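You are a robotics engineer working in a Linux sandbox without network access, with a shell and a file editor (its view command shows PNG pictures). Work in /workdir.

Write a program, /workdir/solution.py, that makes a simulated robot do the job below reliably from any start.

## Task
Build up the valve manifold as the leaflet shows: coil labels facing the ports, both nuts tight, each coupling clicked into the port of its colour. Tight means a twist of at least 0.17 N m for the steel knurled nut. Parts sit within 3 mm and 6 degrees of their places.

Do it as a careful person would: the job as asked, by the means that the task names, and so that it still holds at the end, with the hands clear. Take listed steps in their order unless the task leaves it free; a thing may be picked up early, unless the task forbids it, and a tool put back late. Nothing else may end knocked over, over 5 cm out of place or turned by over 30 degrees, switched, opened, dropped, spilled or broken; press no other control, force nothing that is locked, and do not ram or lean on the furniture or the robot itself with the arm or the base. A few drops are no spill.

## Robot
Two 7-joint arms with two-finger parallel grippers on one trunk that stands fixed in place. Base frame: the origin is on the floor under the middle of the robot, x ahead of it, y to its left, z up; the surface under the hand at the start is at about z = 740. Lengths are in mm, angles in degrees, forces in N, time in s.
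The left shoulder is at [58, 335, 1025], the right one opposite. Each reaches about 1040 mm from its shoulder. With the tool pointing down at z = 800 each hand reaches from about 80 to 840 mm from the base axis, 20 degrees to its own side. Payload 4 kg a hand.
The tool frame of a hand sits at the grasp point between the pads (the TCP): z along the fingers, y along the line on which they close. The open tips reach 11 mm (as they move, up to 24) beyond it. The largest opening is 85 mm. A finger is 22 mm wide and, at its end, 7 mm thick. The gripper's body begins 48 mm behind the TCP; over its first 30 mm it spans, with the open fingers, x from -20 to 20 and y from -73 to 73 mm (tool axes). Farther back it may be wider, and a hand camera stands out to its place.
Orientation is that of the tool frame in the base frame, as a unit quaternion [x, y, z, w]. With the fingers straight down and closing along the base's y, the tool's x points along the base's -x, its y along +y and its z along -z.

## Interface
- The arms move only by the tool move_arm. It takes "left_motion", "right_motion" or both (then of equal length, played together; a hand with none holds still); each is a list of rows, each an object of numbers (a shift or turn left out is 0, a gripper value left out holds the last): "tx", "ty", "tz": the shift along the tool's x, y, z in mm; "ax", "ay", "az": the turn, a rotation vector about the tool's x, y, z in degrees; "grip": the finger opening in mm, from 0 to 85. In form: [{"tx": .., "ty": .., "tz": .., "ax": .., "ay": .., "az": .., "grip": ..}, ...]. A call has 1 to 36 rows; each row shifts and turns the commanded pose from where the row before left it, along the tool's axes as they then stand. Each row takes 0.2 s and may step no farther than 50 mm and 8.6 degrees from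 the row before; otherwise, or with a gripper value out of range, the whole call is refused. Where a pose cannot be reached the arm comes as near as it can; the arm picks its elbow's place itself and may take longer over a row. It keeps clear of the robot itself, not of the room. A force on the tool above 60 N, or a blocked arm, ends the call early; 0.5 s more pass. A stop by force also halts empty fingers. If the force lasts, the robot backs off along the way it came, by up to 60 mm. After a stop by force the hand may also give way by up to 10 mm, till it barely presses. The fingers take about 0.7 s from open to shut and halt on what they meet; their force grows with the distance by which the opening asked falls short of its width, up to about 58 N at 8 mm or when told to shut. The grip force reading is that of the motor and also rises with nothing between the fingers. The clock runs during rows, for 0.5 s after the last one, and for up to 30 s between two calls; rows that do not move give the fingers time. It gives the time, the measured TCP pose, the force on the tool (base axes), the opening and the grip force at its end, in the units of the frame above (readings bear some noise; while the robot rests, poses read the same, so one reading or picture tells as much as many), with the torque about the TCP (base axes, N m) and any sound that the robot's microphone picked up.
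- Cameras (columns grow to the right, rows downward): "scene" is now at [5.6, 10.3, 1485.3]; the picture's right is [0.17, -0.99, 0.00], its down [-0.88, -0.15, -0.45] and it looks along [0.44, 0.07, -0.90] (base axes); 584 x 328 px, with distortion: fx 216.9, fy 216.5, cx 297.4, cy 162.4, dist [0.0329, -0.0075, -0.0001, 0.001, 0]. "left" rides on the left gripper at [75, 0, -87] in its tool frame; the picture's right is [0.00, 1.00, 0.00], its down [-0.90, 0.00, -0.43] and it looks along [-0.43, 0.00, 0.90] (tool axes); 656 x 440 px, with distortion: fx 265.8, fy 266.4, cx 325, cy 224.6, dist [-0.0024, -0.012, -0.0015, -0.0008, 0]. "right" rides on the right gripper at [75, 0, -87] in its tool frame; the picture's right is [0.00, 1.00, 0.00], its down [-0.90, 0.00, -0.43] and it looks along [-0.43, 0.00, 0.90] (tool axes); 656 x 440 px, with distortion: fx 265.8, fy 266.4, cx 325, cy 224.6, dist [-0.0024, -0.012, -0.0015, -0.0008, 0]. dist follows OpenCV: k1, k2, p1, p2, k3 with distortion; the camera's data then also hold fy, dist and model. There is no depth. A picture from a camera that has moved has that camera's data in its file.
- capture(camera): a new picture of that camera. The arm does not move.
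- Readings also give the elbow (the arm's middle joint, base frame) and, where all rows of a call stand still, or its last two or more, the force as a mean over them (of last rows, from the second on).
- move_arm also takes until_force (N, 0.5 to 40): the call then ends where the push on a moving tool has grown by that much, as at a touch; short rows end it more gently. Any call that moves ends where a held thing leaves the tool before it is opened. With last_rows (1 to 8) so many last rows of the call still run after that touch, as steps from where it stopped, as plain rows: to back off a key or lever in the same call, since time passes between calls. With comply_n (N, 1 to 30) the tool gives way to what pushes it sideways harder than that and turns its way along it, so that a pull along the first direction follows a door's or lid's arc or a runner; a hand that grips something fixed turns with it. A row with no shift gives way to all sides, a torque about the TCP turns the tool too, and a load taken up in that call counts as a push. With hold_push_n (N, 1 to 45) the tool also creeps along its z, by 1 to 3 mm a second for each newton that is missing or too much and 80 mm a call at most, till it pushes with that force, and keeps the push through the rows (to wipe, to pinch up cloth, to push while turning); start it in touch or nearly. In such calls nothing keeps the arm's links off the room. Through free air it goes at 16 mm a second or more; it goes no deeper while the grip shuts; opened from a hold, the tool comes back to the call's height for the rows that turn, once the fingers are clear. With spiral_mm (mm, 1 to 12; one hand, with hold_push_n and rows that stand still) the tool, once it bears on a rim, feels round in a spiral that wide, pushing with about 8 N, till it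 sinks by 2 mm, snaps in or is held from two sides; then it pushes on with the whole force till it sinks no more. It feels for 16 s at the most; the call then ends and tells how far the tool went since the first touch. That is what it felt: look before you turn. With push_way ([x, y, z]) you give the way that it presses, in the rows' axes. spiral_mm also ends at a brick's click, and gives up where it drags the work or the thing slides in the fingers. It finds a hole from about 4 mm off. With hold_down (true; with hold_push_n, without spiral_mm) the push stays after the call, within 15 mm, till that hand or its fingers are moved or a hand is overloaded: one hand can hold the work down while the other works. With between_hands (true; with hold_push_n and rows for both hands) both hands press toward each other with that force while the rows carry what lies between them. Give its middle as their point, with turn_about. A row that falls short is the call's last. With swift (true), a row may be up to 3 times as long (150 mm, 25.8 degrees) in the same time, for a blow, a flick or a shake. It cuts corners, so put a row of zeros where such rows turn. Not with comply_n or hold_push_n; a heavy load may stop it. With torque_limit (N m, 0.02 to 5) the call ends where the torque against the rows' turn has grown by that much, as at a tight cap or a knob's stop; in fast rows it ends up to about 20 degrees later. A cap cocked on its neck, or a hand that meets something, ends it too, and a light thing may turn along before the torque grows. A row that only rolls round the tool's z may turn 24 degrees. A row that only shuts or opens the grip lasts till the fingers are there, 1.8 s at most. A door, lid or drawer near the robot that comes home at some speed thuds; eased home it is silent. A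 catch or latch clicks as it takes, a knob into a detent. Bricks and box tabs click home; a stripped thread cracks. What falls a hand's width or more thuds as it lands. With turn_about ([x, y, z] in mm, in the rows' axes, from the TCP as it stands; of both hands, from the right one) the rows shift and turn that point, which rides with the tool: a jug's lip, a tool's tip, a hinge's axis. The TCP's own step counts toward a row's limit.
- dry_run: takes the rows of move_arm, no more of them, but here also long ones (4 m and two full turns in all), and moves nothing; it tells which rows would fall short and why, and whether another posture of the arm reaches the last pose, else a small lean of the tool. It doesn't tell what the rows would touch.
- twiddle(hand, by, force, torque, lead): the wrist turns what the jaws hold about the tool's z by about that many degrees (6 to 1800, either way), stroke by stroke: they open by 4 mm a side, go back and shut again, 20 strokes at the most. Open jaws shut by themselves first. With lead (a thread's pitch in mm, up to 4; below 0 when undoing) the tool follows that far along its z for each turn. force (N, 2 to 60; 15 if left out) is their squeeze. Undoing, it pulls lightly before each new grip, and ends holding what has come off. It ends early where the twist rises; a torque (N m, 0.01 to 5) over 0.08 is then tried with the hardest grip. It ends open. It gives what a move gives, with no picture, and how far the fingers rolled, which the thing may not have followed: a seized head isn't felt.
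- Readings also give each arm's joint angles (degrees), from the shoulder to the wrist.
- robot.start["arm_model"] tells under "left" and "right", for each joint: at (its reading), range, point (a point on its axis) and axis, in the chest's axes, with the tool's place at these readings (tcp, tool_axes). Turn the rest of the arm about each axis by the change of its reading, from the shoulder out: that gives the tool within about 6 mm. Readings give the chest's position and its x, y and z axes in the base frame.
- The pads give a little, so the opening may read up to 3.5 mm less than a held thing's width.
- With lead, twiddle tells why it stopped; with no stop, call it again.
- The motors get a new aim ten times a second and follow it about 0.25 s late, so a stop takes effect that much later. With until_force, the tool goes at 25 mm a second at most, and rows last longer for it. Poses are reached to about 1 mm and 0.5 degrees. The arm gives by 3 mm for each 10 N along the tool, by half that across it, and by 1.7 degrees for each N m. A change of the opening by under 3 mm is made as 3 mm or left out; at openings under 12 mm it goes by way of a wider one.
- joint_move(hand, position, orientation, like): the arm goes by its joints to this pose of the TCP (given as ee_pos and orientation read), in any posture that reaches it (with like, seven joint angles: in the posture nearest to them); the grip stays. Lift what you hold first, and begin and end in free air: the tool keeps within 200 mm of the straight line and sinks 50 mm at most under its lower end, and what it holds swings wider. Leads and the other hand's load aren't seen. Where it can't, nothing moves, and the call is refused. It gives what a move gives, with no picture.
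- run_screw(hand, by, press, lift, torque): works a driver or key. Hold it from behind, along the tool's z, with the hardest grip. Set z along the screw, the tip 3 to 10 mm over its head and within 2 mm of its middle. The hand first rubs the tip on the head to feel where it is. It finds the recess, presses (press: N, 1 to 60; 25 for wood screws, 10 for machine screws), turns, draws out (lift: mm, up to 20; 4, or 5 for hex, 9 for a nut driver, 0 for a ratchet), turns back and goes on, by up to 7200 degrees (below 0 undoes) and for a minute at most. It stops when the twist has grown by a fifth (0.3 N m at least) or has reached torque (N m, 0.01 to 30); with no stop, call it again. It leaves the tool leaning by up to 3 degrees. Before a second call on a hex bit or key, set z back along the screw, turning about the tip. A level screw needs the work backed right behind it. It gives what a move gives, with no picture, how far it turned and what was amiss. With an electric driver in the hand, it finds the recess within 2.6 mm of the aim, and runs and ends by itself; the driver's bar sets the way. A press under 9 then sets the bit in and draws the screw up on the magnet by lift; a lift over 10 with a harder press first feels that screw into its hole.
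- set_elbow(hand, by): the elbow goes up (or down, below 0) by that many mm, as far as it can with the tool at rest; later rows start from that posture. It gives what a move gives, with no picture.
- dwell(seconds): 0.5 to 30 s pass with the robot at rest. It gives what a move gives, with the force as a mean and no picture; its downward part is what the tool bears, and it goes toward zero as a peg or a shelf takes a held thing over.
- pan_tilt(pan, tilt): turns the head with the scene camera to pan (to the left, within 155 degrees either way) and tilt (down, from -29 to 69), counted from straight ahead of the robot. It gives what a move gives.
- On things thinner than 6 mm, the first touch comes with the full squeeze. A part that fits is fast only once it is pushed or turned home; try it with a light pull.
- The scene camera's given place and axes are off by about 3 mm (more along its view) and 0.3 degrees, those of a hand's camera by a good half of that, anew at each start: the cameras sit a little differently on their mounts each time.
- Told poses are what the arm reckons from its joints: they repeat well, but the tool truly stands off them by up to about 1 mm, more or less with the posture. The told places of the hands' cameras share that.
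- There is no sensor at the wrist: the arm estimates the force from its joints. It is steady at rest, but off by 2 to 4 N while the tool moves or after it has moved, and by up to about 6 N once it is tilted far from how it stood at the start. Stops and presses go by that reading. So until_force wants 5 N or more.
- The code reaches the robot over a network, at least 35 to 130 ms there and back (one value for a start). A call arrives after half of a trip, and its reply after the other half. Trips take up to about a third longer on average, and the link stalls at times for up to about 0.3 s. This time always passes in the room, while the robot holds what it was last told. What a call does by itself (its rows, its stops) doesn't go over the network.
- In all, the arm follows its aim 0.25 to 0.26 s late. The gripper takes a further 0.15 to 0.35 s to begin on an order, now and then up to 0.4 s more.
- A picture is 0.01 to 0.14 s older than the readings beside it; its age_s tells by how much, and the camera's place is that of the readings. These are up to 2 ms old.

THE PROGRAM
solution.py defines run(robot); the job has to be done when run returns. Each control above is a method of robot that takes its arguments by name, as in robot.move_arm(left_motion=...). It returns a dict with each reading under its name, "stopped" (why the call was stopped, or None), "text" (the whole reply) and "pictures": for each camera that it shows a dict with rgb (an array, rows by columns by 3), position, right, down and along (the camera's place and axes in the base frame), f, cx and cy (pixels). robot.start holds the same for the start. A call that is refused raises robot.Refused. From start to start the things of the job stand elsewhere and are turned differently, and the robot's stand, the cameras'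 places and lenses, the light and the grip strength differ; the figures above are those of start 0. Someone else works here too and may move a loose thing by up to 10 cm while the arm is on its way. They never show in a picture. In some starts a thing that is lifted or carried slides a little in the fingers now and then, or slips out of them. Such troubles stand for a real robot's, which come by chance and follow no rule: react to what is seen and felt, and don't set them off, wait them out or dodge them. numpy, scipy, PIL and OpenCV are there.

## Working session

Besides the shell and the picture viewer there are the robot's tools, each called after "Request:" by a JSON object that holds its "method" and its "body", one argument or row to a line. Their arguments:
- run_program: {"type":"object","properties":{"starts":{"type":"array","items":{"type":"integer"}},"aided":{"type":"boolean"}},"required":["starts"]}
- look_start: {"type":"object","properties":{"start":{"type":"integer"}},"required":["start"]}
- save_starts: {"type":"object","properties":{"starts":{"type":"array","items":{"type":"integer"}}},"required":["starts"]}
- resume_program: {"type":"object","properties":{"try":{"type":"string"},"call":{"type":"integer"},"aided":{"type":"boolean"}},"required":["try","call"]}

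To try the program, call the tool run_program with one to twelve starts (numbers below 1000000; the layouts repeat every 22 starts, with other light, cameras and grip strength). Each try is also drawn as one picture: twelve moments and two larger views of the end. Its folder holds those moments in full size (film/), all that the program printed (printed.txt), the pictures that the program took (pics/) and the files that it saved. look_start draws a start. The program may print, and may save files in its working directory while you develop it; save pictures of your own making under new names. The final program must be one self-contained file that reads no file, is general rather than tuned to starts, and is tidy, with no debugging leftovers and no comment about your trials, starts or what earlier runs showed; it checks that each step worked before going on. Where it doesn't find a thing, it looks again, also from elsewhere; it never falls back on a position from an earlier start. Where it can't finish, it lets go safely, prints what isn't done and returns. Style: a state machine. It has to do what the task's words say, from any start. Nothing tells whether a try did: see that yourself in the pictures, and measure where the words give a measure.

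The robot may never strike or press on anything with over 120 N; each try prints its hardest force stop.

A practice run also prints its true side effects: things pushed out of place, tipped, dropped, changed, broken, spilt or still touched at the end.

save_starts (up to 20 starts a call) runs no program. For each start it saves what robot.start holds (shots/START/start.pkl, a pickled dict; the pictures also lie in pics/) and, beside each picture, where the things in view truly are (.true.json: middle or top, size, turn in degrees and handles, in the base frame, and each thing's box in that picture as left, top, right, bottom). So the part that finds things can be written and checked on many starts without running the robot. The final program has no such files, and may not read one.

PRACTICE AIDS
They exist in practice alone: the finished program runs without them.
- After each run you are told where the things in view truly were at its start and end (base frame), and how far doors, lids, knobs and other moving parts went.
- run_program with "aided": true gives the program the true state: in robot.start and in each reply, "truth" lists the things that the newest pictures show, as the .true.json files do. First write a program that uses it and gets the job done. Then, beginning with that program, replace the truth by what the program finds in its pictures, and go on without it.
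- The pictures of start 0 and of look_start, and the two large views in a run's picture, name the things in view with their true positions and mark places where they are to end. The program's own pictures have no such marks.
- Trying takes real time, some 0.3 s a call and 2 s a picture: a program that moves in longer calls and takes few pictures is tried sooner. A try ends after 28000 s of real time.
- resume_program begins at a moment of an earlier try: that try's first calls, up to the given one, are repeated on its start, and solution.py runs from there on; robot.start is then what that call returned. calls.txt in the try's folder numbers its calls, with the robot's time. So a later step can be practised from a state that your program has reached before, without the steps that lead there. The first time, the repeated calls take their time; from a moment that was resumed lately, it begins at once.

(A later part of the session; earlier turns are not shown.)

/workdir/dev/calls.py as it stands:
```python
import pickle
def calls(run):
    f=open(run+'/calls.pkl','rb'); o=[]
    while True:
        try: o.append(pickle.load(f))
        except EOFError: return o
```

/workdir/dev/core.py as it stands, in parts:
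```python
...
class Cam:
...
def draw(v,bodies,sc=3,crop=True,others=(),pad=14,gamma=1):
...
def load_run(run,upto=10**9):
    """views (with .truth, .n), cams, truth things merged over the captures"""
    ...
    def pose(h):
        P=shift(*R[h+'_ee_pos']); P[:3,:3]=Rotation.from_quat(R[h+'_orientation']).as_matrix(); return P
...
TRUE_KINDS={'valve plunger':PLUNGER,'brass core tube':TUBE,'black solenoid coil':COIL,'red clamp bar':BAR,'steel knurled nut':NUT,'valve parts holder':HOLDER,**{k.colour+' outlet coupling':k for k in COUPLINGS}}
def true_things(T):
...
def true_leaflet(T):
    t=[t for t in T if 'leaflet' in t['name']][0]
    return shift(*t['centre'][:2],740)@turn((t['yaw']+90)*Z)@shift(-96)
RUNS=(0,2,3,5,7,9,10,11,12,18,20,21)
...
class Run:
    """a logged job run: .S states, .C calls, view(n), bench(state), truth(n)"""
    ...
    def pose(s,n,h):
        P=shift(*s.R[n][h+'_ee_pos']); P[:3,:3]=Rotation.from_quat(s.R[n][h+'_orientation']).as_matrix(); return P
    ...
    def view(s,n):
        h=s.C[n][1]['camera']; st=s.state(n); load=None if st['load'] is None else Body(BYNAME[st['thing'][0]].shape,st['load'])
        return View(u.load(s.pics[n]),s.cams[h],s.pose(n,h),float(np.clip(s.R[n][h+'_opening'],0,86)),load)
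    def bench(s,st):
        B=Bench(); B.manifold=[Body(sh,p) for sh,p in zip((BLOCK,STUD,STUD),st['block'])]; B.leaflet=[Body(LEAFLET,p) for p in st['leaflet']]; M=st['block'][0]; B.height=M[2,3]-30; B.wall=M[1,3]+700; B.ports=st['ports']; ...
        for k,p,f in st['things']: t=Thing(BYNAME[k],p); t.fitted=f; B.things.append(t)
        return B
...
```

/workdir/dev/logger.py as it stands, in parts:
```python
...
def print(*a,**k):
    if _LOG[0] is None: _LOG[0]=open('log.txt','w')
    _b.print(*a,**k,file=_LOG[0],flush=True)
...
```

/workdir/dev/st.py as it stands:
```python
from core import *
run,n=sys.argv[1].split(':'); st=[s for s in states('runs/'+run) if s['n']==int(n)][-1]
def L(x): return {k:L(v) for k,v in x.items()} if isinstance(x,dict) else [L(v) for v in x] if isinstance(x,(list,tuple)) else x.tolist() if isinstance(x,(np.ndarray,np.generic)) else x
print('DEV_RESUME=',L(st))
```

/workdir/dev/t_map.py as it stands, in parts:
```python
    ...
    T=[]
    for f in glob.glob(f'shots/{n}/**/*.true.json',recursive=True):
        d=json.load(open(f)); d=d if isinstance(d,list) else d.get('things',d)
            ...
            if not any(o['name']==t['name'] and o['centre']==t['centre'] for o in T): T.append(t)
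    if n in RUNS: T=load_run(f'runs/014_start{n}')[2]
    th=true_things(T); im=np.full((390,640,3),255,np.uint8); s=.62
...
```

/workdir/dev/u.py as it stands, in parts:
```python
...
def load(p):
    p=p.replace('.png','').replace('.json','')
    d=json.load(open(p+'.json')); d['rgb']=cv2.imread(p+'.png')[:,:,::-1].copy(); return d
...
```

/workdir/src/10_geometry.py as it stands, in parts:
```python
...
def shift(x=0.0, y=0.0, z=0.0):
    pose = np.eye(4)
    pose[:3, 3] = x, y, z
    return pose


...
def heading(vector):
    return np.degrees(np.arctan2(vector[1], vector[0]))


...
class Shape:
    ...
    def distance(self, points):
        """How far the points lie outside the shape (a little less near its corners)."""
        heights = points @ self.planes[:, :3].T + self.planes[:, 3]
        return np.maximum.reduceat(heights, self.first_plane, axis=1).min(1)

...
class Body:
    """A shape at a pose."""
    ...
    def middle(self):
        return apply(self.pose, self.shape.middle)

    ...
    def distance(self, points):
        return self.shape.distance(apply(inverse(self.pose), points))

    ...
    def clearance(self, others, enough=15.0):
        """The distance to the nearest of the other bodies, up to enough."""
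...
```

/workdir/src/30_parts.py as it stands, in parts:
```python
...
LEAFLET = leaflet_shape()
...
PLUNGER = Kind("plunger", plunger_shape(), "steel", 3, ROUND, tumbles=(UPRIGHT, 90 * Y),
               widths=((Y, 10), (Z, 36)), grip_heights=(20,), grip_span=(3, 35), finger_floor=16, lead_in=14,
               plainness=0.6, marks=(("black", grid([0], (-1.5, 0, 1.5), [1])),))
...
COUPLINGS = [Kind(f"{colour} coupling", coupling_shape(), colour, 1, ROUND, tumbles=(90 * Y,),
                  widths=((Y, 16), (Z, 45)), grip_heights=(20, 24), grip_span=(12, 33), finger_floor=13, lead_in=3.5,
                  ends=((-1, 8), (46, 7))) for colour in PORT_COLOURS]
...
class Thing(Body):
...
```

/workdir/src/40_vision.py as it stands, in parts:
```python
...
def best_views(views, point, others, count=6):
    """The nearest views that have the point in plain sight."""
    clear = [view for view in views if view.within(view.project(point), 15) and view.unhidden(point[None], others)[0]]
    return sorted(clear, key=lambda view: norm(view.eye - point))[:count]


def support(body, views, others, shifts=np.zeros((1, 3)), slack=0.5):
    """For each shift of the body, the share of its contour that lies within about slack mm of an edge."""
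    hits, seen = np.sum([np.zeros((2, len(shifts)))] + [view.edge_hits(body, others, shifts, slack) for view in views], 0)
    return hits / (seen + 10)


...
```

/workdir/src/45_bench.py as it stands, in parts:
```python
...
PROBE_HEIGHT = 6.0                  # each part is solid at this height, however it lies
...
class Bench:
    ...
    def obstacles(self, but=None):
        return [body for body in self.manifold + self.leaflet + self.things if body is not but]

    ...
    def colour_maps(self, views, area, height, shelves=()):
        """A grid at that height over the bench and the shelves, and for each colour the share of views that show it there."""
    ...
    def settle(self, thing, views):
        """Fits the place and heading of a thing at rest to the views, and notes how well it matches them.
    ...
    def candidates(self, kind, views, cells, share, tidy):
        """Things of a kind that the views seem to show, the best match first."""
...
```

```bash
cd /workdir && cat src/60_plan.py; cat dev/mk.sh; cat dev/core.py; ls dev runs
```

```text
# ---------------------------------------------------------------- choosing grasps

HOVER = 60.0                        # how far above a grasp the hand arrives and leaves
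FINGER_PLAY = 8.0                   # the least by which the fingers open wider than a part


@dataclass(eq=False)
class Grasp:
    hold: np.ndarray                # the tool's pose in the part's frame
    width: float
    cost: float = 0.0
    skewed: bool = False            # the pads meet the part at a slant, so it may tip in them


@dataclass(eq=False)
class Reach:
    """A way for an arm to have a part in its grasp at some place."""
    cost: float
    arm: Arm
    grasp: Grasp
    tool: np.ndarray
    joints: np.ndarray
    opening: float


@dataclass(eq=False)
class Transfer:
    cost: float
    thing: Thing
    pick: Reach
    put: Reach
    home: bool                      # to its place on the manifold, or else to a free spot on the bench


def cheapest(options):
    return min(filter(None, options), key=lambda option: option.cost, default=None)


def is_handy(grasp, pose):
    """Whether a part in this pose is gripped level, by a hand that leans no more than the pose allows."""
    axes = (pose @ grasp.hold)[2]
    if grasp.skewed:
        return pose[2, 2] > 0.9
    return abs(axes[1]) < 0.1 and -axes[2] > np.cos(np.radians(62 if abs(pose[2, 2]) > 0.9 else 50))


def suits(grasp, kind, pose):
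    return any(is_handy(grasp, pose @ turn(spin * Z)) for spin in kind.spins)


def grasp_from_above(tip_height, width):
    return Grasp(shift(z=tip_height + tip_reach(width)) @ DOWN, width)


NUT_GRASP = grasp_from_above(6, 23.2)
BARB_GRASP = grasp_from_above(34.5, 7.7)


def level_grasp(kind, closing, approach, width, point):
    """The grasp at a point of a part, as deep as the surfaces that it will rest on allow; None if the pads barely bear on it."""
    tips = shift(*point)
    tips[:3, :3] = np.c_[np.cross(closing, approach), closing, approach]
    floors = [(np.eye(4), kind.finger_floor)] + [(rest, 1.0) for rest in kind.rests]
    depths = [(at[2, 3] - floor - PAD_HALF_WIDTH * abs(at[2, 0])) / -at[2, 2]
              for rest, floor in floors if is_handy(Grasp(tips, width), rest) for at in [rest @ tips]]
    tips = tips @ shift(z=min(depths + [10]))
    x, _, z = apply(inverse(tips), between(*grid([point[0]], [0], kind.grip_span), 0.5)).T
    bearing = 0.5 * (np.minimum(PAD_HALF_WIDTH - np.abs(x), -z) > (3 if closing[2] else 1.5)).sum()
    if not depths or bearing < 3:
        return None
    return Grasp(tips @ shift(z=-tip_reach(width)), width, max(0, 6 - bearing))


@lru_cache(maxsize=None)
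def grasps(kind):
    """All ways to hold a part."""
    found = []
    for (rank, (axis, width)), offset, side, pitch in product(enumerate(kind.widths), kind.grip_offsets, (1, -1), ROUND):
        approach = apply(turn(pitch * axis), X if axis[2] else -Z)
        grasp = cheapest(level_grasp(kind, side * axis, approach, width, (offset, 0, height))
                         for height in ([width / 2] if axis[2] else kind.grip_heights))
        twins = np.array([turn(spin * Z) @ grasp.hold for spin in kind.spins if grasp])
        if grasp and not any(np.abs(twins - other.hold).max((1, 2)).min() < 0.01 for other in found):
            grasp.cost += 2 * rank + (offset / 25) ** 2
            found.append(grasp)
            if rank == pitch == 0:
                found += [skewed_grasp(kind, grasp, sign * skew) for skew in kind.skews for sign in (-1, 1)]
    for (height, width), spin in product(kind.ends, (0, 180)):
        found.append(Grasp(shift(z=height) @ turn(90 * Y) @ turn(spin * Z) @ shift(z=6 - tip_reach(width)), width, 4))
    return found


def skewed_grasp(kind, grasp, skew):
    """A grasp from above, with the hand leaning along the line on which the fingers close."""
    slant, top = np.sin(np.radians(abs(skew))), 2 * kind.shape.extent[2]
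    height = max(top / 2, 1 + slant * ((grasp.width + FINGER_PLAY) / 2 + 7))
    width = grasp.width * np.sqrt(1 - slant ** 2) + 2 * slant * (top - height)
    hold = shift(z=height - grasp.hold[2, 3]) @ grasp.hold @ turn(skew * X) @ shift(z=-tip_reach(width))
    return Grasp(hold, width, grasp.cost + 2 + abs(skew) / 8, True)


class Planner:
    """Finds how to bring a part to its place: at once, by way of a free spot, or after clearing a neighbour away."""

    DETOUR = 4.0                    # the cost of putting a part down on the way
    AMPLE = 16.0                    # room for the hand beyond which more is no better

    def __init__(self, arms, bench):
        self.arms, self.bench = arms, bench
        self.failures = []          # (arm, grasp) with which something went wrong; others are tried first

    def room(self, tool, width, obstacles):
        """How far the hand, a little open, stays from each obstacle, and its housing from the bench."""
        hand = Body(gripper_shape(round(width + FINGER_PLAY)), tool)
        housing = apply(tool, hand.shape.skin[hand.shape.skin[:, 2] < -60])[:, 2].min() - self.bench.height - 8
        return np.array([min(housing, self.AMPLE)] + [hand.clearance([body], self.AMPLE) for body in obstacles])

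    def reach(self, arm, grasp, kind, pose, obstacles, like=None):
        """The arm's best way to this grasp of a part at the pose, or None; like is a posture to keep near."""
        options, best = [], None
        for spun in (pose @ turn(spin * Z) for spin in kind.spins):
            tool = spun @ grasp.hold
            strain, joints = arm.kinematics.posture(tool) if is_handy(grasp, spun) else (np.inf, None)
            if strain < MOST_STRAIN:
                strain = max(strain, arm.kinematics.posture(shift(z=HOVER) @ tool)[0])
            if strain < MOST_STRAIN:
                change = norm(joints - (arm.joints if like is None else like))
                cost = strain + change / 500 + (angle(tool[:3, 2], -Z) / 27) ** 2 + grasp.cost
                options.append((cost + self.failures.count((arm, grasp)), tool, joints))
        for cost, tool, joints in sorted(options, key=lambda option: option[0]):
            if best and cost > best.cost - 0.1:
                break
            room = self.room(tool, grasp.width, obstacles)
            if room.min() > 1.5 and arm.kinematics.raised(joints, tool, HOVER) is not None:
                opening = grasp.width + FINGER_PLAY + (0 if grasp.skewed else max(0, room.min() - 4))
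                crowding = 8 * ((1 - room / self.AMPLE) ** 3).sum()
                best = cheapest([best, Reach(cost + crowding, arm, grasp, tool, joints, opening)])
        return best

    def reaches(self, choice, kind, pose, obstacles):
        """The arms' ways to each grasp of the choice, the best first."""
        found = (self.reach(arm, grasp, kind, pose, obstacles) for arm, grasp in product(self.arms, choice))
        return sorted(filter(None, found), key=lambda reach: reach.cost)

    def picks(self, thing):
        return self.reaches(grasps(thing.kind), thing.kind, thing.pose, self.bench.obstacles(but=thing))

    def transfer(self, thing, pick, pose, home):
        put = self.reach(pick.arm, pick.grasp, thing.kind, pose, self.bench.obstacles(but=thing), pick.joints)
        return put and Transfer(pick.cost + put.cost + self.DETOUR * (not home), thing, pick, put, home)

    def free_spots(self, obstacles, count=5):
        """Places on the bench with room round them, near both arms and off the way in to the ports."""
        spots = grid(np.arange(max(360, self.bench.area[0][0] + 100), 640, 15), np.arange(-450, 260, 15), [self.bench.height])
        room = np.min([body.distance(spots + 3 * Z) - 60 * (body.shape is BLOCK) for body in obstacles], 0)
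        far = np.max([norm((spots - arm.kinematics.shoulder)[:, :2], axis=1) for arm in self.arms], 0)
        merit = np.minimum(room, 90) - np.clip(0.3 * (far - 560), 0, 45)
        for _ in range(count):
            spot = spots[merit.argmax()]
            merit[norm(spots - spot, axis=1) < 70] = -np.inf
            yield spot

    def stopovers(self, thing, picks, rest):
        """Ways to put a thing down on a free spot, each with the pose in which it will rest."""
        kind, obstacles = thing.kind, self.bench.obstacles(but=thing)
        picks = [pick for pick in picks if suits(pick.grasp, kind, rest)][:3]
        for spot, spin in product(self.free_spots(obstacles), range(0, kind.period(rest), 30)):
            pose = shift(*spot) @ turn(spin * Z) @ rest
            if picks and Thing(kind, pose).clearance(obstacles, 20) >= 20:
                leg = cheapest(self.transfer(thing, pick, pose, False) for pick in picks)
                if leg:
                    yield leg, pose

    def relay(self, thing, picks, puts):
        """The best first leg of a way by a free spot; failing that, one that leaves the thing more upright."""
        kind, obstacles, best = thing.kind, self.bench.obstacles(but=thing), None
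        for rank, rest in enumerate(kind.rests):
            endings = [put for put in puts if suits(put.grasp, kind, rest)][:3]
            for leg, pose in self.stopovers(thing, picks, rest):
                leg.cost += rank * self.DETOUR
                if not best or leg.cost + puts[0].cost < best.cost:
                    onward = [pick.cost + put.cost for put in endings
                              for pick in [self.reach(put.arm, put.grasp, kind, pose, obstacles, put.joints)] if pick]
                    if onward or pose[2, 2] > thing.pose[2, 2] + 0.5:
                        leg.cost += min(onward, default=50)
                        best = cheapest([best, leg])
        return best

    def set_aside(self, thing, picks=None):
        """A way to put a thing on a free spot, resting as it did."""
        rest = min(thing.kind.rests, key=lambda rest: norm(rest[2, :3] - thing.pose[2, :3]))
        return cheapest(leg for leg, _ in self.stopovers(thing, picks or self.picks(thing), rest))

    def hemmed_in(self, part, loose, taken):
        """The loose things that will be hard to get at once this part is on the manifold."""
        fixed = [body for body in self.bench.obstacles() if body not in loose]
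        for thing in loose:
            if thing is not taken and thing.clearance([part], 90) < 90:
                now, then = (min((reach.cost for reach in self.reaches(grasps(thing.kind), thing.kind, thing.pose, bodies)),
                                 default=np.inf) for bodies in (fixed, fixed + [part]))
                if then > max(now + 1.5, self.DETOUR):
                    yield thing

    def next_transfer(self, kind, place):
        """What to move next so that a part of this kind gets to the place, or None."""
        loose = self.bench.loose()
        picks = {thing: self.picks(thing) for thing in loose if thing.kind is kind}
        true_grasps = [grasp for grasp in grasps(kind) if not grasp.skewed]
        puts = self.reaches(true_grasps, kind, place, [body for body in self.bench.obstacles() if body not in picks])
        best = cheapest(self.transfer(thing, pick, place, True) for thing in picks for pick in picks[thing]
                        if any((put.arm, put.grasp) == (pick.arm, pick.grasp) for put in puts))
        if puts and (not best or best.cost > puts[0].cost + self.DETOUR + 1):
            best = cheapest([best] + [self.relay(thing, picks[thing], puts) for thing in picks])
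        if not best:
            centres = [*picks, Thing(kind, place)]
            first = sorted((thing for thing in loose if thing not in picks and thing.clearance(centres, 70) < 70),
                           key=lambda thing: thing.clearance(centres, 70))
        else:
            first = self.hemmed_in(Thing(kind, place), loose, best.thing) if best.home else ()
        return next(filter(None, map(self.set_aside, first)), best)


# usage: mk.sh [stop kind] [skip nuts] [drop chance] [run:call to resume from]
cd /workdir; (cat src/*.py dev/logger.py; echo "DEV_STOP='$1'; DEV_SKIP_NUTS=${2:-0}; DEV_DROP=${3:-0}"; if [ -n "$4" ]; then python3 dev/st.py $4; else echo DEV_RESUME=None; fi; cat dev/x4.py) > solution.py; python3 -c "import solution"
import os
os.environ['OMP_NUM_THREADS']=os.environ['OPENBLAS_NUM_THREADS']='1'
import glob,os,sys,re,json
sys.path.insert(0,'/workdir/dev')
for _f in sorted(glob.glob('/workdir/src/*.py')): exec(compile(open(_f).read(),_f,'exec'))
import u
cv2.setNumThreads(1)
class Cam:
    def __init__(s): s.pose=MOUNT.copy()
def old_views(run):
    lines=open(f'{run}/printed.txt').read().split('\n')
    pics=[p for p in sorted(glob.glob(f'{run}/pics/*.png')) if not os.path.basename(p).startswith('000')]
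    cams={'left':Cam(),'right':Cam()}; out={}; k=0
    for i,l in enumerate(lines):
        if l.startswith('  snap'):
            m=re.search(r' (left|right) pos=(\[.*?\]) q=(\[.*?\]).* open=([-0-9.]*)',lines[i-1]); T=shift(*eval(m[2])); T[:3,:3]=Rotation.from_quat(eval(m[3])).as_matrix()
            v=View(u.load(pics[k]),cams[m[1]],T,float(m[4])); v.d=u.load(pics[k]); out[os.path.basename(pics[k])[:-4]]=v; k+=1
    return out,cams
def draw(v,bodies,sc=3,crop=True,others=(),pad=14,gamma=1):
    px=np.concatenate([v.contour(b,others)[1] for b in bodies]+[np.zeros(0)]); px=np.c_[px.real,px.imag]; v.size=np.array(v.rgb.shape[1::-1])
    lo=np.zeros(2,int);hi=v.size
    if crop and len(px): lo=np.maximum(0,px.min(0)-pad).astype(int); hi=np.minimum(v.size,px.max(0)+pad).astype(int)
    if sc>20: sc=sc/max(hi-lo)
    im=cv2.resize(v.rgb[lo[1]:hi[1],lo[0]:hi[0],::-1],None,fx=sc,fy=sc,interpolation=cv2.INTER_CUBIC)
    im=(255*(im/255.)**gamma).astype(np.uint8)
    for p in px: cv2.circle(im,tuple(np.round(((p-lo+.5)*sc-.5)*16).astype(int).tolist()),14 if sc>1.5 else 6,(255,0,255),-1,cv2.LINE_AA,4)
    return im
def dimfit(model,x0,views,sig,reaches=(6,4,3,2,2),verbose=True):
    """model(x)->(list of bodies, list of camera poses). Correspondences by re-projection of nearest contour point."""
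    from scipy.spatial import cKDTree
    x=np.array(x0,float); sig=np.array(sig,float); x0=x.copy()
    def pts(b,v,pose):
        eye=apply(inverse(b.pose),pose[:3,3]); s=b.shape
        axis,r=s.barrels[:,:3],s.barrels[:,3:]; tw=(eye-axis)*(1,1,0); near=r/norm(tw,axis=1,keepdims=True); side=np.cross(Z,unit(tw))*r*np.sqrt(np.maximum(0,1-near**2)); mid=axis+unit(tw)*r*near
        return np.vstack([s.lines[:,0],mid+side,mid-side])
    for reach in reaches:
        B,P=model(x); obs=[]
        for k,v in enumerate(views):
            v.camera=Cam(); v.camera.pose=inverse(v.tool)@P[k]
            for j,b in enumerate(B):
                loc,px,n=v.contour(b,[o for o in B if o is not b])
                if len(px)<3: continue
                d,w=v.nearest_edges(px,n,reach); obs.append((k,j,cKDTree(pts(b,v,P[k])).query(loc)[1],px,n,d,w,loc))
        def f(x):
            B,P=model(x); o=[]
            for k,j,i,px,n,d,w,loc in obs:
                q=pts(B[j],views[k],P[k]); i=cKDTree(q).query(loc)[1]
                o.append(((views[k].project(apply(B[j].pose,q[i]),P[k])-px)*n).sum(1))
            return np.concatenate(o)
        d=np.concatenate([o[5] for o in obs]);w=np.concatenate([o[6] for o in obs])
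        J=np.stack([f(x+1e-3*e)/1e-3 for e in np.eye(len(x))],1); J[np.abs(J)>50]=0; s=np.zeros(len(x))
        for it in range(8):
            r=d-J@s; ww=w/(1+(r/max(.4,reach/2/(1+it)))**2)**2
            H=J.T@(J*ww[:,None])+np.diag(1/sig**2); s=np.linalg.solve(H,J.T@(ww*d)-(x-x0)/sig**2)
        x+=s
        if verbose: print(reach,len(d),'mad',np.median(np.abs(r[w>.5])).round(3))
    B,P=model(x)
    for k,v in enumerate(views): v.camera.pose=inverse(v.tool)@P[k]
    return x,np.sqrt(np.diag(np.linalg.inv(H)))
np.set_printoptions(precision=2,suppress=True,linewidth=170)
from calls import calls
import pickle,time
def load_run(run,upto=10**9):
    """views (with .truth, .n), cams, truth things merged over the captures"""
    c=calls(run); pics=sorted([p for p in glob.glob(f'{run}/pics/*.png') if '/000_' not in p],key=lambda p:int(p.split('/')[-1].split('_')[0]))
    R=dict(c[0][2]); cams={}; views=[]; T={}
    def pose(h):
        P=shift(*R[h+'_ee_pos']); P[:3,:3]=Rotation.from_quat(R[h+'_orientation']).as_matrix(); return P
    for h in ('left','right'):
        cams[h]=Cam(); cams[h].name=h
        if os.path.exists(f'{run}/pics/000_{h}.json'):
            p=json.load(open(f'{run}/pics/000_{h}.json')); C=shift(*p['position']); C[:3,:3]=Rotation.from_matrix(np.array([p['right'],p['down'],p['along']]).T).as_matrix(); cams[h].pose=inverse(pose(h))@C
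    for n,(name,k,r) in enumerate(c[:upto+1]):
        R.update(r)
        if name=='capture':
            h=k['camera']; v=View(u.load(pics[len(views)]),cams[h],pose(h),R[h+'_opening']); v.truth=r.get('truth') or []; v.n=n; views.append(v)
            for t in v.truth: T[t['name'],round(t['centre'][0]/1),round(t['centre'][1]/1)]=t
    out=[]
    for t in T.values():
        if not any(o['name']==t['name'] and norm(np.subtract(o['centre'],t['centre']))<6 for o in out): out.append(t)
    return views,cams,out
TRUE_KINDS={'valve plunger':PLUNGER,'brass core tube':TUBE,'black solenoid coil':COIL,'red clamp bar':BAR,'steel knurled nut':NUT,'valve parts holder':HOLDER,**{k.colour+' outlet coupling':k for k in COUPLINGS}}
def true_things(T):
    out=[]
    for t in T:
        k=TRUE_KINDS.get(t['name'])
        if k is None: continue
        c=t['centre']
        if t['tilt']>45: P=shift(c[0],c[1],740)@turn((t['yaw']+180)*Z)@[r for r in k.rests if abs(r[2,2])<.5][0]
        else: P=shift(c[0],c[1],t['foot_top_z'][0])@turn(t['yaw']*Z)@shift(0,-6.5*(k is COIL))
        out.append(Thing(k,P))
    return out
def true_leaflet(T):
    t=[t for t in T if 'leaflet' in t['name']][0]
    return shift(*t['centre'][:2],740)@turn((t['yaw']+90)*Z)@shift(-96)
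RUNS=(0,2,3,5,7,9,10,11,12,18,20,21)
def cached(runs=RUNS):
    for run,m,mp,lp in pickle.load(open('/workdir/dev/cache.pkl','rb')):
        if run not in runs: continue
        V,c,T=load_run(f'runs/014_start{run}')
        for h in c: c[h].pose=m[h]
        B=Bench(); B.rejected=[]; B.manifold=[Body(BLOCK,mp)]+[Body(STUD,mp@shift(y=y)) for y in STUDS]; B.leaflet=[Body(LEAFLET,lp)]; B.height=mp[2,3]-30; B.wall=mp[1,3]+700; B.ports=dict(blue=54.,red=0.,green=-54.)
        th=true_things(T)
        for t in th: t.pose=shift(z=B.height-740)@t.pose
        yield run,V,B,th
def states(run):
    f=open(run+'/states.pkl','rb'); o=[]
    while True:
        try: o.append(pickle.load(f))
        except (EOFError,pickle.UnpicklingError): return o
BYNAME={k.name:k for k in KINDS}
class Run:
    """a logged job run: .S states, .C calls, view(n), bench(state), truth(n)"""
    def __init__(s,run):
        s.run=run if '/' in run else 'runs/'+run; s.C=calls(s.run); s.S=states(s.run)
        pics=sorted([p for p in glob.glob(f'{s.run}/pics/*.png') if '/000_' not in p],key=lambda p:int(p.split('/')[-1].split('_')[0]))
        s.caps=[n for n,c in enumerate(s.C) if c[0]=='capture']; s.pics=dict(zip(s.caps,pics))
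        s.cams={h:Body(None,p) for h,p in s.S[-1]['cams'].items()}; s.R=[]; R={}
        for c in s.C: R={**R,**c[2]}; s.R.append(R)
    def pose(s,n,h):
        P=shift(*s.R[n][h+'_ee_pos']); P[:3,:3]=Rotation.from_quat(s.R[n][h+'_orientation']).as_matrix(); return P
    def state(s,n): return [x for x in s.S if x['n']<n][-1]
    def view(s,n):
        h=s.C[n][1]['camera']; st=s.state(n); load=None if st['load'] is None else Body(BYNAME[st['thing'][0]].shape,st['load'])
        return View(u.load(s.pics[n]),s.cams[h],s.pose(n,h),float(np.clip(s.R[n][h+'_opening'],0,86)),load)
    def bench(s,st):
        B=Bench(); B.manifold=[Body(sh,p) for sh,p in zip((BLOCK,STUD,STUD),st['block'])]; B.leaflet=[Body(LEAFLET,p) for p in st['leaflet']]; M=st['block'][0]; B.height=M[2,3]-30; B.wall=M[1,3]+700; B.ports=st['ports']; B.area=M[:2, 3] + (-380, -520), M[:2, 3] + (260, 540)
        for k,p,f in st['things']: t=Thing(BYNAME[k],p); t.fitted=f; B.things.append(t)
        return B
    def truth(s,n,kind,near):
        T=[t for t in s.C[n][2].get('truth') or [] if TRUE_KINDS.get(t['name']) is kind]
        return min(T,key=lambda t:norm(np.subtract(t['centre'],near)),default=None)
dev:
cache.pkl
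calls.py
core.py
det2.sh
fake.py
flip.npy
flip.pkl
hs.sh
labels.npy
lg.sh
logger.py
mk.sh
mk_cache.py
mont.py
mounts.pkl
padviews.pkl
pm.py
sh.py
short.sh
st.py
strips.pkl
sub.py
t_c.py
t_cal.py
t_cal2.py
t_cal3.py
t_cp.py
t_cp2.py
t_det.py
t_e.py
t_flip.py
t_flip2.py
t_flip3.py
t_flip4.py
t_fp.py
t_g.py
t_gr.py
t_hand.py
t_ik.py
t_jm.py
t_k.py
t_l.py
t_lr.py
t_m.py
t_map.py
t_p.py
t_pl.py
t_pl2.py
t_plan.py
t_sit.py
t_sw.py
t_truth.py
t_v.py
t_x.py
u.py
x0.py
x1.py
x2.py
x3.py
x4.py
x5.py

runs:
010_start0
012_start0
014_start0
014_start10
014_start11
014_start12
014_start18
014_start2
014_start20
014_start21
014_start3
014_start5
014_start7
014_start9
015_start0
015_start3
016_start10
016_start11
016_start12
016_start18
016_start2
016_start20
016_start21
016_start3
016_start5
016_start7
017_start11
017_start18
017_start20
017_start3
017_start5
017_start7
018_start11
```

```bash
cd /workdir && cat dev/logger.py dev/x4.py dev/st.py dev/t_plan.py dev/fake.py dev/sub.py dev/hs.sh dev/lg.sh; df -h /workdir | tail -1
```

```text
DEV_ARM_MODEL={'left': {'at': [-19.38, 23.06, -46.13, 81.33, 16.56, 82.55, 153.42], 'range': [[-175.0, 175.0], [-126.0, 126.0], [-175.0, 175.0], [2.0, 145.0], [-175.0, 175.0], [-117.0, 117.0], [-175.0, 175.0]], 'point': [[60.0, 330.0, -128.4], [58.2, 335.1, 0.0], [133.8, 368.4, 193.6], [209.0, 390.2, 388.9], [391.3, 292.1, 363.7], [485.2, 245.0, 350.0], [485.1, 244.9, 182.5]], 'axis': [[0.0, 0.0, -1.0], [-0.3318, 0.9434, 0.0], [0.3695, 0.1299, 0.9201], [0.3959, 0.8738, -0.2824], [0.8868, -0.4436, -0.1296], [0.4474, 0.8943, 0.0002], [0.0001, 0.0002, -1.0]], 'slides': [False, False, False, False, False, False, False], 'tcp': [485.1, 244.9, 40.5], 'tool_axes': [[-1.0, 0.0, -0.0001], [0.0, 1.0, 0.0002], [0.0001, 0.0002, -1.0]]}, 'right': {'at': [-10.83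, 28.76, -45.94, 77.39, 20.41, 82.23, 145.76], 'range': [[-175.0, 175.0], [-126.0, 126.0], [-175.0, 175.0], [2.0, 145.0], [-175.0, 175.0], [-117.0, 117.0], [-175.0, 175.0]], 'point': [[60.0, -330.0, -128.4], [59.0, -335.3, 0.0], [157.2, -360.6, 184.4], [253.5, -374.5, 371.1], [421.2, -253.2, 345.1], [507.9, -194.0, 330.8], [507.8, -193.8, 163.3]], 'axis': [[0.0, 0.0, 1.0], [0.1879, 0.9822, 0.0], [-0.4726, 0.0904, -0.8766], [-0.4881, 0.8014, 0.3458], [-0.8193, -0.5573, 0.1352], [-0.5624, 0.8269, 0.0002], [0.0001, -0.0002, 1.0]], 'slides': [False, False, False, False, False, False, False], 'tcp': [507.7, -193.8, 21.3], 'tool_axes': [[-1.0, 0.0004, 0.0001], [0.0004, 1.0, 0.0002], [-0.0001, 0.0002, -1.0]]}}


# ---- development logging
import pickle as _pickle, time as _time
import builtins as _b
_LOG=[None]
def print(*a,**k):
    if _LOG[0] is None: _LOG[0]=open('log.txt','w')
    _b.print(*a,**k,file=_LOG[0],flush=True)
class Logged:
    def __init__(s,robot):
        s._r=robot; s.start={"arm_model":DEV_ARM_MODEL,**robot.start}; s.truth=robot.start.get("truth"); s.Refused=robot.Refused; s.n=0; s.f=open('calls.pkl','wb'); s.npic=0
        _pickle.dump(('start',{},{k:v for k,v in robot.start.items() if k!='pictures'}),s.f)
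    def __getattr__(s,name):
        def call(**k):
            t=_time.time(); L=getattr(s._r,name)(**k); s.n+=1
            _pickle.dump((name,k,{a:b for a,b in L.items() if a!='pictures'}),s.f); s.f.flush()
            if L.get('truth'): s.truth=L['truth']
            if name=='capture': print(f'   #{s.n} capture {k["camera"]} pic{s.npic}'); s.npic+=1; return L
            h=k.get('hand') or ('left' if 'left_motion' in k else 'right')
            extra=[l for l in L['text'].split('\n') if not l.startswith(('time','left_','right_','chest','head pan','left joints allow','right joints allow'))]
            opts={a:(len(b) if 'motion' in a else np.round(b,2).tolist()) for a,b in k.items() if a!='hand'}
            if h+'_ee_pos' in L:
                R=Rotation.from_quat(L[h+'_orientation']).as_matrix()
                print(f"   #{s.n} t={L['time']} {'' if name=='move_arm' else name} {h[0]} {str(opts).replace(chr(39),'').replace(h+'_motion: ','')} p={L[h+'_ee_pos']} yaw={heading(R[:,1])-90:.1f} tilt={angle(R[:,2],-Z):.1f} F={L[h+'_contact_force']} T={L[h+'_ft_torque']} o={L[h+'_opening']} g={L[h+'_gripper_force']} j={[round(j) for j in L[h+'_joint angles']]} rt={_time.time()-t:.1f}".replace(', ',','),*extra)
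            else: print(f'   #{s.n} {name}',*extra)
            return L
        return call

def _wrap(cls,name,after):
    f=getattr(cls,name)
    def g(s,*a,**k):
        before=[x.pose.copy() for x in a if isinstance(x,Body)]; t=_time.process_time()
        r=f(s,*a,**k); after(s,r,a,before,_time.process_time()-t); return r
    g.__name__=name; setattr(cls,name,g)
def _f(v): return str(np.round(v,1).tolist()).replace(' ','')
def _t(t): return f'{t.kind.name}{_f(t.middle)}/{angle(t.pose[:3,2],Z):.0f}:{t.match:.2f}'
_wrap(Bench,'seek',lambda s,r,a,b,t:print(' seek',len(a[0]),f'{t:.0f}s','missing',[k.name for k in s.missing()],'doubts',*map(_t,r[:3]),'| last',*map(_t,s.things[-2:])))
_wrap(Bench,'review',lambda s,r,a,b,t:print(' review gone:',*map(_t,r),'| ok:',*[f'{x.kind.name[:4]}:{x.match:.2f}' for x in s.things if not x.fitted and x.distance(a[1][None])[0]<150]))
_wrap(Bench,'pinpoint',lambda s,r,a,b,t:print(' pinpoint',_t(a[0]),'moved',_f(a[0].middle-apply(b[0],a[0].shape.middle))))
_wrap(Bench,'orient',lambda s,r,a,b,t:print(' orient',len(a[1]),_t(a[0]),f'ev {a[0].evidence:.2f}','FLIP'*int(a[0].pose[:3,2]@b[0][:3,2]<0)))
_wrap(Bench,'as_seen',lambda s,r,a,b,t:print(' as_seen',_f(r[:3,3]),_f(r[:3,3]-a[0][:3,3])))
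_wrap(Job,'sits',lambda s,r,a,b,t:print(' SITS',r[0],len(a[1]),a[0].kind.name,f'{r[1].match:.2f}',_f((inverse(a[0].place)@r[1].pose)[:3,3]),_f(rotvec(inverse(a[0].place)@r[1].pose))))
_wrap(Planner,'next_transfer',lambda s,T,a,b,t:print(' plan',f'{t:.0f}s',T and f"{_t(T.thing)} home={T.home} {'SKEW'*T.pick.grasp.skewed} {T.pick.arm.name} w{T.pick.grasp.width:.0f} lean {angle(T.pick.tool[:3,2],-Z):.0f}/{angle(T.put.tool[:3,2],-Z):.0f} cost {T.pick.cost:.1f},{T.put.cost:.1f} to {_f(T.put.tool[:3,3])}"))
_wrap(Arm,'lower',lambda s,r,a,b,t:print(f' lower short {r:.1f} lat',_f((s.pose-a[0])[:2,3])))
_REAL={'n':0}
def _states():
    import inspect
    for name,f in list(vars(Job).items()):
        if inspect.isfunction(f) and len(inspect.signature(f).parameters)==1 and name not in('run','holds_part','resume','look_about','back_off','list_tasks','next_task'):
            def mk(f,name):
                def g(s):
                    sl=s.task and s.slot
                    print('==',name,s.task.verb if s.task else '',sl.kind.name if sl else '')
                    _pickle.dump(dict(n=_REAL['r'].n,state=name,things=[(t.kind.name,t.pose,t.fitted) for t in s.bench.things],block=[b.pose for b in s.bench.manifold],leaflet=[b.pose for b in s.bench.leaflet],cams={a.name:a.camera.pose for a in s.arms},load=s.load and s.load.pose,
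                        thing=s.transfer and (s.transfer.thing.kind.name,s.transfer.thing.pose),home=s.transfer and s.transfer.home,arm=s.transfer and s.transfer.pick.arm.name,slot=sl and sl.place,ports=s.bench.ports,done=[t.done for t in s.tasks],proud=[t.proud for t in s.slots],aims={a.name:a.aim for a in s.arms}),_REAL['f']); _REAL['f'].flush()
                    if sl and sl.kind.name==DEV_STOP and name=='choose': return None
                    if DEV_SKIP_NUTS and name in('run_down','tighten'): return s.next_task
                    if DEV_DROP and name=='carry' and _REAL['rng'].random()<DEV_DROP and s.task.hitches<2: _REAL['drop']=_REAL['rng'].random()
                    try: return f(s)
                    finally: _REAL['drop']=None
                return g
            setattr(Job,name,mk(f,name))
    glide=Arm.glide
    def dglide(s,poses,**k):
        j=_REAL['job']
        if _REAL.get('drop') is None or s is not j.transfer.pick.arm: return glide(s,poses,**k)
        glide(s,poses[:1+int(_REAL['drop']*len(poses))],**k); s.grip(s.opening+12); s.grip(0); raise Hitch('DEV DROP '+j.transfer.thing.kind.name+_f(s.pose[:3,3]))
    Arm.glide=dglide
_states()
def _restore(job,st):
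    B=job.bench; K={k.name:k for k in KINDS}; M=np.array(st['block'][0])
    B.manifold=[Body(sh,np.array(p)) for sh,p in zip((BLOCK,STUD,STUD),st['block'])]; B.leaflet=[Body(LEAFLET,np.array(p)) for p in st['leaflet']]; B.height=M[2,3]-30; B.wall=M[1,3]+700; B.ports=st['ports']; B.area=M[:2,3]+(-380,-520),M[:2,3]+(260,540)
    for k,p,f in st['things']: t=Thing(K[k],np.array(p)); t.fitted=f; B.things.append(t)
    for a in job.arms: a.camera.pose=np.array(st['cams'][a.name]); a.aim=np.array(st['aims'][a.name])
    job.pilot.mark_lanes(); job.list_tasks()
    for t,d in zip(job.tasks,st['done']): t.done=d
    for sl,p in zip(job.slots,st['proud']): sl.proud=p; sl.thing=next((t for t in B.things if t.fitted and t.kind is sl.kind and norm((t.pose-sl.seat)[:2,3])<8),None)
def run(robot):
    r=_REAL['r']=Logged(robot); _REAL['f']=open('states.pkl','wb'); job=_REAL['job']=Job(r); _REAL['rng']=np.random.default_rng()
    if DEV_RESUME: _restore(job,DEV_RESUME)
    try: job.run()
    except Exception:
        import traceback; print(traceback.format_exc()); _b.print(traceback.format_exc()[-400:])
    _b.print('tasks left',sum(not t.done for t in job.tasks),'hitches',sum(t.hitches for t in job.tasks))
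from core import *
run,n=sys.argv[1].split(':'); st=[s for s in states('runs/'+run) if s['n']==int(n)][-1]
def L(x): return {k:L(v) for k,v in x.items()} if isinstance(x,dict) else [L(v) for v in x] if isinstance(x,(list,tuple)) else x.tolist() if isinstance(x,(np.ndarray,np.generic)) else x
print('DEV_RESUME=',L(st))
from core import *
exec(open('dev/fake.py').read())
SL=[(PLUNGER,shift(0,y,-14)) for y in STATIONS]+[(TUBE,shift(0,y,-5)) for y in STATIONS]+[(COIL,shift(0,y,0)@turn(-90*Z)) for y in STATIONS]+[(BAR,shift(0,0,36)@turn(90*Z))]+[(NUT,shift(0,y,54)) for y in STUDS]+[(k,shift(PORT_X,y,-6.5)) for k,y in zip(COUPLINGS,(-54,0,54))]
print({k.name:len(grasps(k)) for k in KINDS})
FIX={(2,'blue coupling'):1,(3,'red coupling'):1,(11,'plunger'):1,(18,'plunger'):1}
for run,V,B,th in cached(eval(sys.argv[1]) if len(sys.argv)>1 else RUNS):
    B.things=th; M=B.manifold[0].pose; B.area=M[:2, 3] + (-380, -520), M[:2, 3] + (260, 540)
    for t in th:
        if (run,t.kind.name) in FIX and t.pose[2,2]<.5:
            c=[Thing(t.kind,shift(*t.middle)@turn(a*Z)@shift(*-t.middle)@t.pose) for a in (90,-90)]; B.things=[x for x in th if x is not t]
            for x in c: B.settle(x,V)
            t.pose=max(c,key=lambda x:x.match).pose; B.things=th
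    L=Link(Fake(run)); arms=[Arm(L,'left'),Arm(L,'right')]; Pilot(arms,B); P=Planner(arms,B); loose=[t for t in th if t.kind is not HOLDER]; t0=time.time(); o=[]
    for kind,seat in SL:
        for _ in range(6):
            T=P.next_transfer(kind,M@seat)
            if not T: o.append('FAIL '+kind.name); break
            o.append(f"{T.thing.kind.name[:3]}{'' if T.home else '>'}{'S'*T.pick.grasp.skewed}:{T.pick.arm.name[0]}{angle(T.pick.tool[:3,2],-Z):.0f}/{angle(T.put.tool[:3,2],-Z):.0f}({T.pick.cost:.1f},{T.put.cost:.1f})".replace('0/0',''))
            T.thing.pose=T.put.tool@inverse(T.put.grasp.hold)
            if T.home: T.thing.fitted=True; break
    print(run,round(time.time()-t0),*o)
# kinematic stand-in for the robot, to try motion logic offline
import pickle
class Fake:
    class Refused(Exception): pass
    def __init__(s,n):
        s.start=pickle.load(open(f'/workdir/shots/{n}/start.pkl','rb')); s.r={k:v for k,v in s.start.items() if k!='pictures'}; L=Link(s); s.a={h:Arm(L,h) for h in ('left','right')}; s.T={h:a.pose for h,a in s.a.items()}; s.q={h:a.joints for h,a in s.a.items()}; s.rows=0; s.calls=0; s.swings=0
    def out(s,h):
        s.calls+=1; s.r.update({h+'_ee_pos':s.T[h][:3,3].round(1).tolist(),h+'_orientation':Rotation.from_matrix(s.T[h][:3,:3]).as_quat().tolist(),h+'_joint angles':s.q[h].round(1).tolist(),'stopped':None,'text':''}); return dict(s.r)
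    def move_arm(s,**k):
        h='left' if 'left_motion' in k else 'right'
        for r in k[h+'_motion']:
            v=np.array([r.get(x,0) for x in ROW_KEYS],float); assert norm(v[:3])<=50 and norm(v[3:])<=8.6,v
            s.T[h]=s.T[h]@twist(v); q=s.a[h].kinematics.follow(s.q[h],[s.T[h]]); s.rows+=1
            if q is None: print('BIND',h,s.q[h].round(),s.T[h][:3,3]); q=s.a[h].kinematics.posture(s.T[h])[1]
            s.q[h]=q
            if 'grip' in r: s.r[h+'_opening']=r['grip']
        return s.out(h)
    def joint_move(s,hand,position,orientation,like):
        T=shift(*position); T[:3,:3]=Rotation.from_quat(orientation).as_matrix(); s.T[hand]=T; s.q[hand]=np.array(like); s.swings+=1; return s.out(hand)
    def capture(s,camera): return dict(pictures={camera:s.start['pictures'][camera]},text='')
def sub(f,a,b):
    f='/workdir/src/'+f+'.py' if '/' not in f else f
    s=open(f).read(); assert s.count(a)==1,(f,a,s.count(a)); open(f,'w').write(s.replace(a,b))
# hitch summary of runs
for d in /workdir/runs/$1*; do echo "## ${d##*/}"; grep -E "^Hitch|leant|Traceback|Error|heard: [^s]" $d/log.txt | sed -E 's/^ +(#[0-9]+).*rt=[0-9.]*/\1/; s/ hardest.*//; s/stopped in row [0-9]* \([a-z ]*\): //; s/; the commanded.*//' | cut -c1-130 | uniq -c | head -${2:-8}; done
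# usage: lg.sh run pattern before after [max]
grep -E -m${5:-1} -B$3 -A$4 "$2" /workdir/runs/$1/log.txt | sed -E 's/ hardest press.*//; s/ stops so far.*//; s/ T=\[[^]]*\]//; s/ rt=[0-9.]*//; s/until_force: /uf/; s/the force on the tool changed by as much as was asked.*/TOUCH/; s/ g=[-0-9.]*//; s/^ +/ /' | cut -c1-230
/dev/vda        252G  2.9G   79G   4% /
```

```bash
cd /workdir && grep -E "seek|orient|plan|Hitch" runs/017_start20/log.txt | head -12 | cut -c1-260; cat dev/t_det.py; cat dev/det2.sh; ls shots | tr '\n' ' '
```

```text
 seek 24 20s missing ['green coupling'] doubts green coupling[451.4,83.6,748.3]/90:0.52 | last plunger[656.2,214.7,758.6]/0:0.70 plunger[902.1,-449.3,745.3]/90:0.61
 seek 4 0s missing [] doubts | last plunger[902.1,-449.3,745.3]/90:0.61 green coupling[451.2,83.3,748.3]/90:0.59
 plan 2s plunger[461.1,2.2,758.6]/0:0.75 home=True  right w10 lean 0/0 cost 0.2,5.3 to [666.7,-105.7,796.7]
 plan 2s plunger[656.2,214.7,758.6]/0:0.70 home=True  left w10 lean 15/15 cost 0.4,5.8 to [661.7,-156.7,798.7]
 plan 1s clamp bar[732.7,-231.5,746.6]/0:0.89 home=False  right w26 lean 0/0 cost 1.7,0.2 to [386.8,-30.0,766.2]
 plan 1s core tube[586.6,-212.6,765.6]/0:0.81 home=False  left w15 lean 45/45 cost 4.0,2.9 to [457.2,192.7,789.5]
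 plan 1s None
Hitch: no plunger is found within reach
 plan 1s None
Hitch: no plunger is found within reach
 plan 1s None
Hitch: no plunger is found within reach
from core import *
for run in eval(sys.argv[1]) if len(sys.argv)>1 else RUNS:
    V,c,T=load_run(f'runs/014_start{run}'); th=true_things(T); t0=time.time(); cs=[]
    for h in c: c[h].pose=MOUNT; cs.append(calibrate(c[h],[v for v in V if v.camera is c[h]][:6],85.2))
    B=Bench(); B.rejected=[]; B.find_manifold(V); t1=time.time(); ls=B.find_leaflet(V); t2=time.time(); B.rejected=B.seek(V,B.area,FAIR_MATCH); ls=0; t3=time.time()
    m=B.manifold[0]; D=inverse(true_leaflet(T))@B.leaflet[0].pose if B.leaflet else np.eye(4)*np.nan
    print(run,np.array(cs),m.pose[:3,3],'leaflet',round(ls,2),D[:2,3].round(),heading(D[:3,0]).round(),'t',np.diff([t0,t1,t2,t3]).round(1),'missing',[k.name for k in B.missing()])
    o=[]
    for t in B.things:
        q=min([x for x in th if x.kind is t.kind],key=lambda x:norm(x.middle-t.middle)); a=min(gap(q.pose@turn(s*Z),t.pose)[1] for s in t.kind.spins) if t.kind.spins is not ROUND else angle(q.pose[:3,2],t.pose[:3,2]); e=norm((q.middle-t.middle)[:2])
        o.append(f'{t.kind.name[:4]}:{t.match:.2f}'+(f'(!{e:.1f},{a:.0f})' if e>2 or a>4 else ''))
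    print('   ',*o); print('    rej',*[f'{t.kind.name[:4]}:{t.match:.2f}{t.middle[:2].round()}' for t in B.rejected if t.match>.3])
(timeout 280 python3 -u dev/t_det.py "[0,2,3,5,7,9]" > /tmp/a.txt 2>&1 & timeout 280 python3 -u dev/t_det.py "[10,11,12,18,20,21]" > /tmp/b.txt 2>&1; wait); cat /tmp/a.txt /tmp/b.txt | grep -v '^ *rej$' | sed -E 's/(part|clam|coil|core):[01]\.[0-9]+ //g; s/\[0\.9.*leaflet/leaflet/' | cut -c1-220
0 1 10 11 12 13 14 15 16 17 18 19 2 20 21 22 23 3 4 44 45 5 6 7 8 9 
```

```bash
cd /workdir && cat > dev/t_x.py <<'EOF'
from core import *
for n in range(22):
    T=[]
    for f in glob.glob(f'shots/{n}/**/*.true.json',recursive=True):
        d=json.load(open(f)); d=d if isinstance(d,list) else d.get('things',d)
        for t in d:
            if not any(o['name']==t['name'] and norm(np.subtract(o['centre'],t['centre']))<6 for o in T): T.append(t)
    th=true_things(T)
    try: L=Body(LEAFLET,true_leaflet(T))
    except Exception as e: print(n,'no leaflet',len(th)); continue
    c=sorted((round(t.clearance([L],200)),t.kind.name) for t in th)
    print(n,len(th),c[:2],'leaflet',L.pose[:2,3].round(),round(heading(L.pose[:3,0])),'lying',[t.kind.name for t in th if t.pose[2,2]<.5 and t.kind not in COUPLINGS], set(t['name'] for t in T)-set(TRUE_KINDS))
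EOF
python3 dev/t_x.py
```

```text
0 no leaflet 16
1 no leaflet 16
2 no leaflet 15
3 no leaflet 16
4 no leaflet 16
5 no leaflet 16
6 no leaflet 16
7 no leaflet 16
8 no leaflet 16
9 no leaflet 16
10 no leaflet 16
11 no leaflet 16
12 no leaflet 16
13 no leaflet 16
14 no leaflet 16
15 no leaflet 16
16 no leaflet 16
17 no leaflet 16
18 no leaflet 16
19 no leaflet 16
20 no leaflet 16
21 no leaflet 16
```

```bash
cd /workdir && cat > dev/t_x.py <<'EOF'
from core import *
for n in RUNS:
    V,c,T=load_run(f'runs/014_start{n}')
    th=true_things(T)
    L=Body(LEAFLET,true_leaflet(T))
    c=sorted((round(t.clearance([L],200)),t.kind.name) for t in th)
    print(n,len(th),c[:2],'leaflet',L.pose[:2,3].round(),round(heading(L.pose[:3,0])),'lying',[t.kind.name for t in th if t.pose[2,2]<.5 and t.kind not in COUPLINGS])
for n in range(22):
    T=[]
    for f in glob.glob(f'shots/{n}/**/*.true.json',recursive=True):
        d=json.load(open(f)); d=d if isinstance(d,list) else d.get('things',d)
        for t in d:
            if not any(o['name']==t['name'] and norm(np.subtract(o['centre'],t['centre']))<6 for o in T): T.append(t)
    th=true_things(T); P=np.array([t.middle for t in th])
    print(n,P.min(0)[:2].round(),P.max(0)[:2].round(),[t.kind.name for t in th if t.pose[2,2]<.5 and t.kind not in COUPLINGS], [t.middle[:2].round().tolist() for t in th if t.kind is PLUNGER] if n==20 else '')
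EOF
python3 dev/t_x.py
```

```text
0 16 [(39, 'clamp bar'), (102, 'coil')] leaflet [ 792. -135.] -2 lying []
2 16 [(42, 'plunger'), (64, 'coil')] leaflet [ 850. -186.] 2 lying []
3 16 [(23, 'core tube'), (73, 'clamp bar')] leaflet [ 811. -126.] 1 lying []
5 16 [(49, 'nut'), (64, 'clamp bar')] leaflet [ 861. -106.] 0 lying []
7 16 [(58, 'plunger'), (63, 'clamp bar')] leaflet [ 847. -167.] -10 lying []
9 16 [(37, 'nut'), (40, 'clamp bar')] leaflet [ 838. -288.] 4 lying []
10 16 [(17, 'plunger'), (43, 'plunger')] leaflet [ 805. -270.] 5 lying []
11 16 [(59, 'nut'), (68, 'core tube')] leaflet [ 839. -131.] -3 lying ['plunger']
12 16 [(50, 'green coupling'), (70, 'blue coupling')] leaflet [ 887. -239.] 5 lying []
18 16 [(70, 'nut'), (75, 'coil')] leaflet [ 890. -235.] 3 lying ['plunger']
20 16 [(30, 'coil'), (35, 'red coupling')] leaflet [ 883. -257.] 4 lying []
21 16 [(65, 'clamp bar'), (84, 'green coupling')] leaflet [927. -91.] 2 lying []
0 [ 417. -475.] [736. 305.] [] 
1 [ 373. -455.] [755. 188.] [] 
2 [ 340. -458.] [820. 169.] [] 
3 [ 390. -431.] [774. 284.] [] 
4 [ 399. -508.] [777. 199.] [] 
5 [ 456. -441.] [810. 322.] [] 
6 [ 349. -442.] [720. 162.] [] 
7 [ 412. -543.] [823. 193.] [] 
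8 [ 386. -393.] [767. 320.] [] 
9 [ 383. -449.] [844. 161.] [] 
10 [ 397. -431.] [763.  50.] [] 
11 [ 435. -468.] [768. 214.] ['plunger'] 
12 [ 397. -499.] [831. 125.] [] 
13 [ 399. -529.] [791.  66.] [] 
14 [ 439. -608.] [786. 157.] [] 
15 [ 335. -414.] [771. 162.] [] 
16 [ 356. -496.] [788. 157.] [] 
17 [ 411. -519.] [777. 166.] [] 
18 [ 389. -430.] [807. 242.] ['plunger'] 
19 [ 341. -604.] [734. 204.] [] 
20 [ 424. -567.] [826. 215.] [] [[714.0, 67.0], [462.0, 2.0], [656.0, 215.0]]
21 [ 454. -546.] [825. 166.] [] 
```

```bash
cd /workdir && grep -hE "^ (seek|orient).*plunger\[[^ ]*/90" runs/017_start{11,18}/log.txt runs/016_start{11,18}/log.txt | head -8 | cut -c1-200; cat > dev/t_x.py <<'EOF'
from core import *
R=Run('017_start20'); st=R.S[1]; B=R.bench(st); V=[R.view(n) for n in R.caps[:24]]
B.things=[t for t in B.things if t.kind is not PLUNGER]
cells,sh=B.colour_maps(V,B.area,PROBE_HEIGHT)
for t in B.candidates(PLUNGER,V,cells,sh['steel'],False): print(t.middle.round(),round(t.pose[2,2]),round(t.match,2),B.leaflet[0].distance(t.middle[None]).round())
t=Thing(PLUNGER,shift(714,67,B.height)); vs=best_views(V,t.middle,()); B.settle(t,vs); print(t.middle,t.match,[support(t,[v],B.obstacles())[0].round(2) for v in vs])
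ims=[cv2.resize(draw(v,[t],sc=260,pad=25),(260,260)) for v in vs]; cv2.imwrite('view/a.png',np.hstack(ims))
EOF
python3 dev/t_x.py
```

```text
 seek 24 20s missing ['green coupling'] doubts green coupling[653.3,165.2,748.6]/90:0.50 | last plunger[709.5,-67.2,758.9]/0:0.67 plunger[531.3,-106.4,745.6]/90:0.61
 seek 4 0s missing [] doubts | last plunger[531.3,-106.4,745.6]/90:0.61 green coupling[652.5,165.4,748.6]/90:0.53
 orient 4 plunger[530.8,-106.7,746.8]/90:0.54 ev 0.59 
 orient 4 plunger[701.1,69.5,744.3]/90:0.67 ev 0.70 
[461.   2. 759.] 1 0.75 [361.]
[656. 215. 759.] 1 0.7 [276.]
[ 902. -449.  745.] 0 0.61 [3.]
[660. 226. 745.] 0 0.52 [287.]
[715.  67. 759.] 1 0.51 [135.]
[ 902. -460.  759.] 1 0.42 [10.]
[ 523. -208.  759.] 1 0.24 [322.]
[715.3   67.22 758.61] 0.6601287684163236 [np.float64(0.6), np.float64(0.14), np.float64(0.59), np.float64(0.35), np.float64(0.68), np.float64(0.52)]
```

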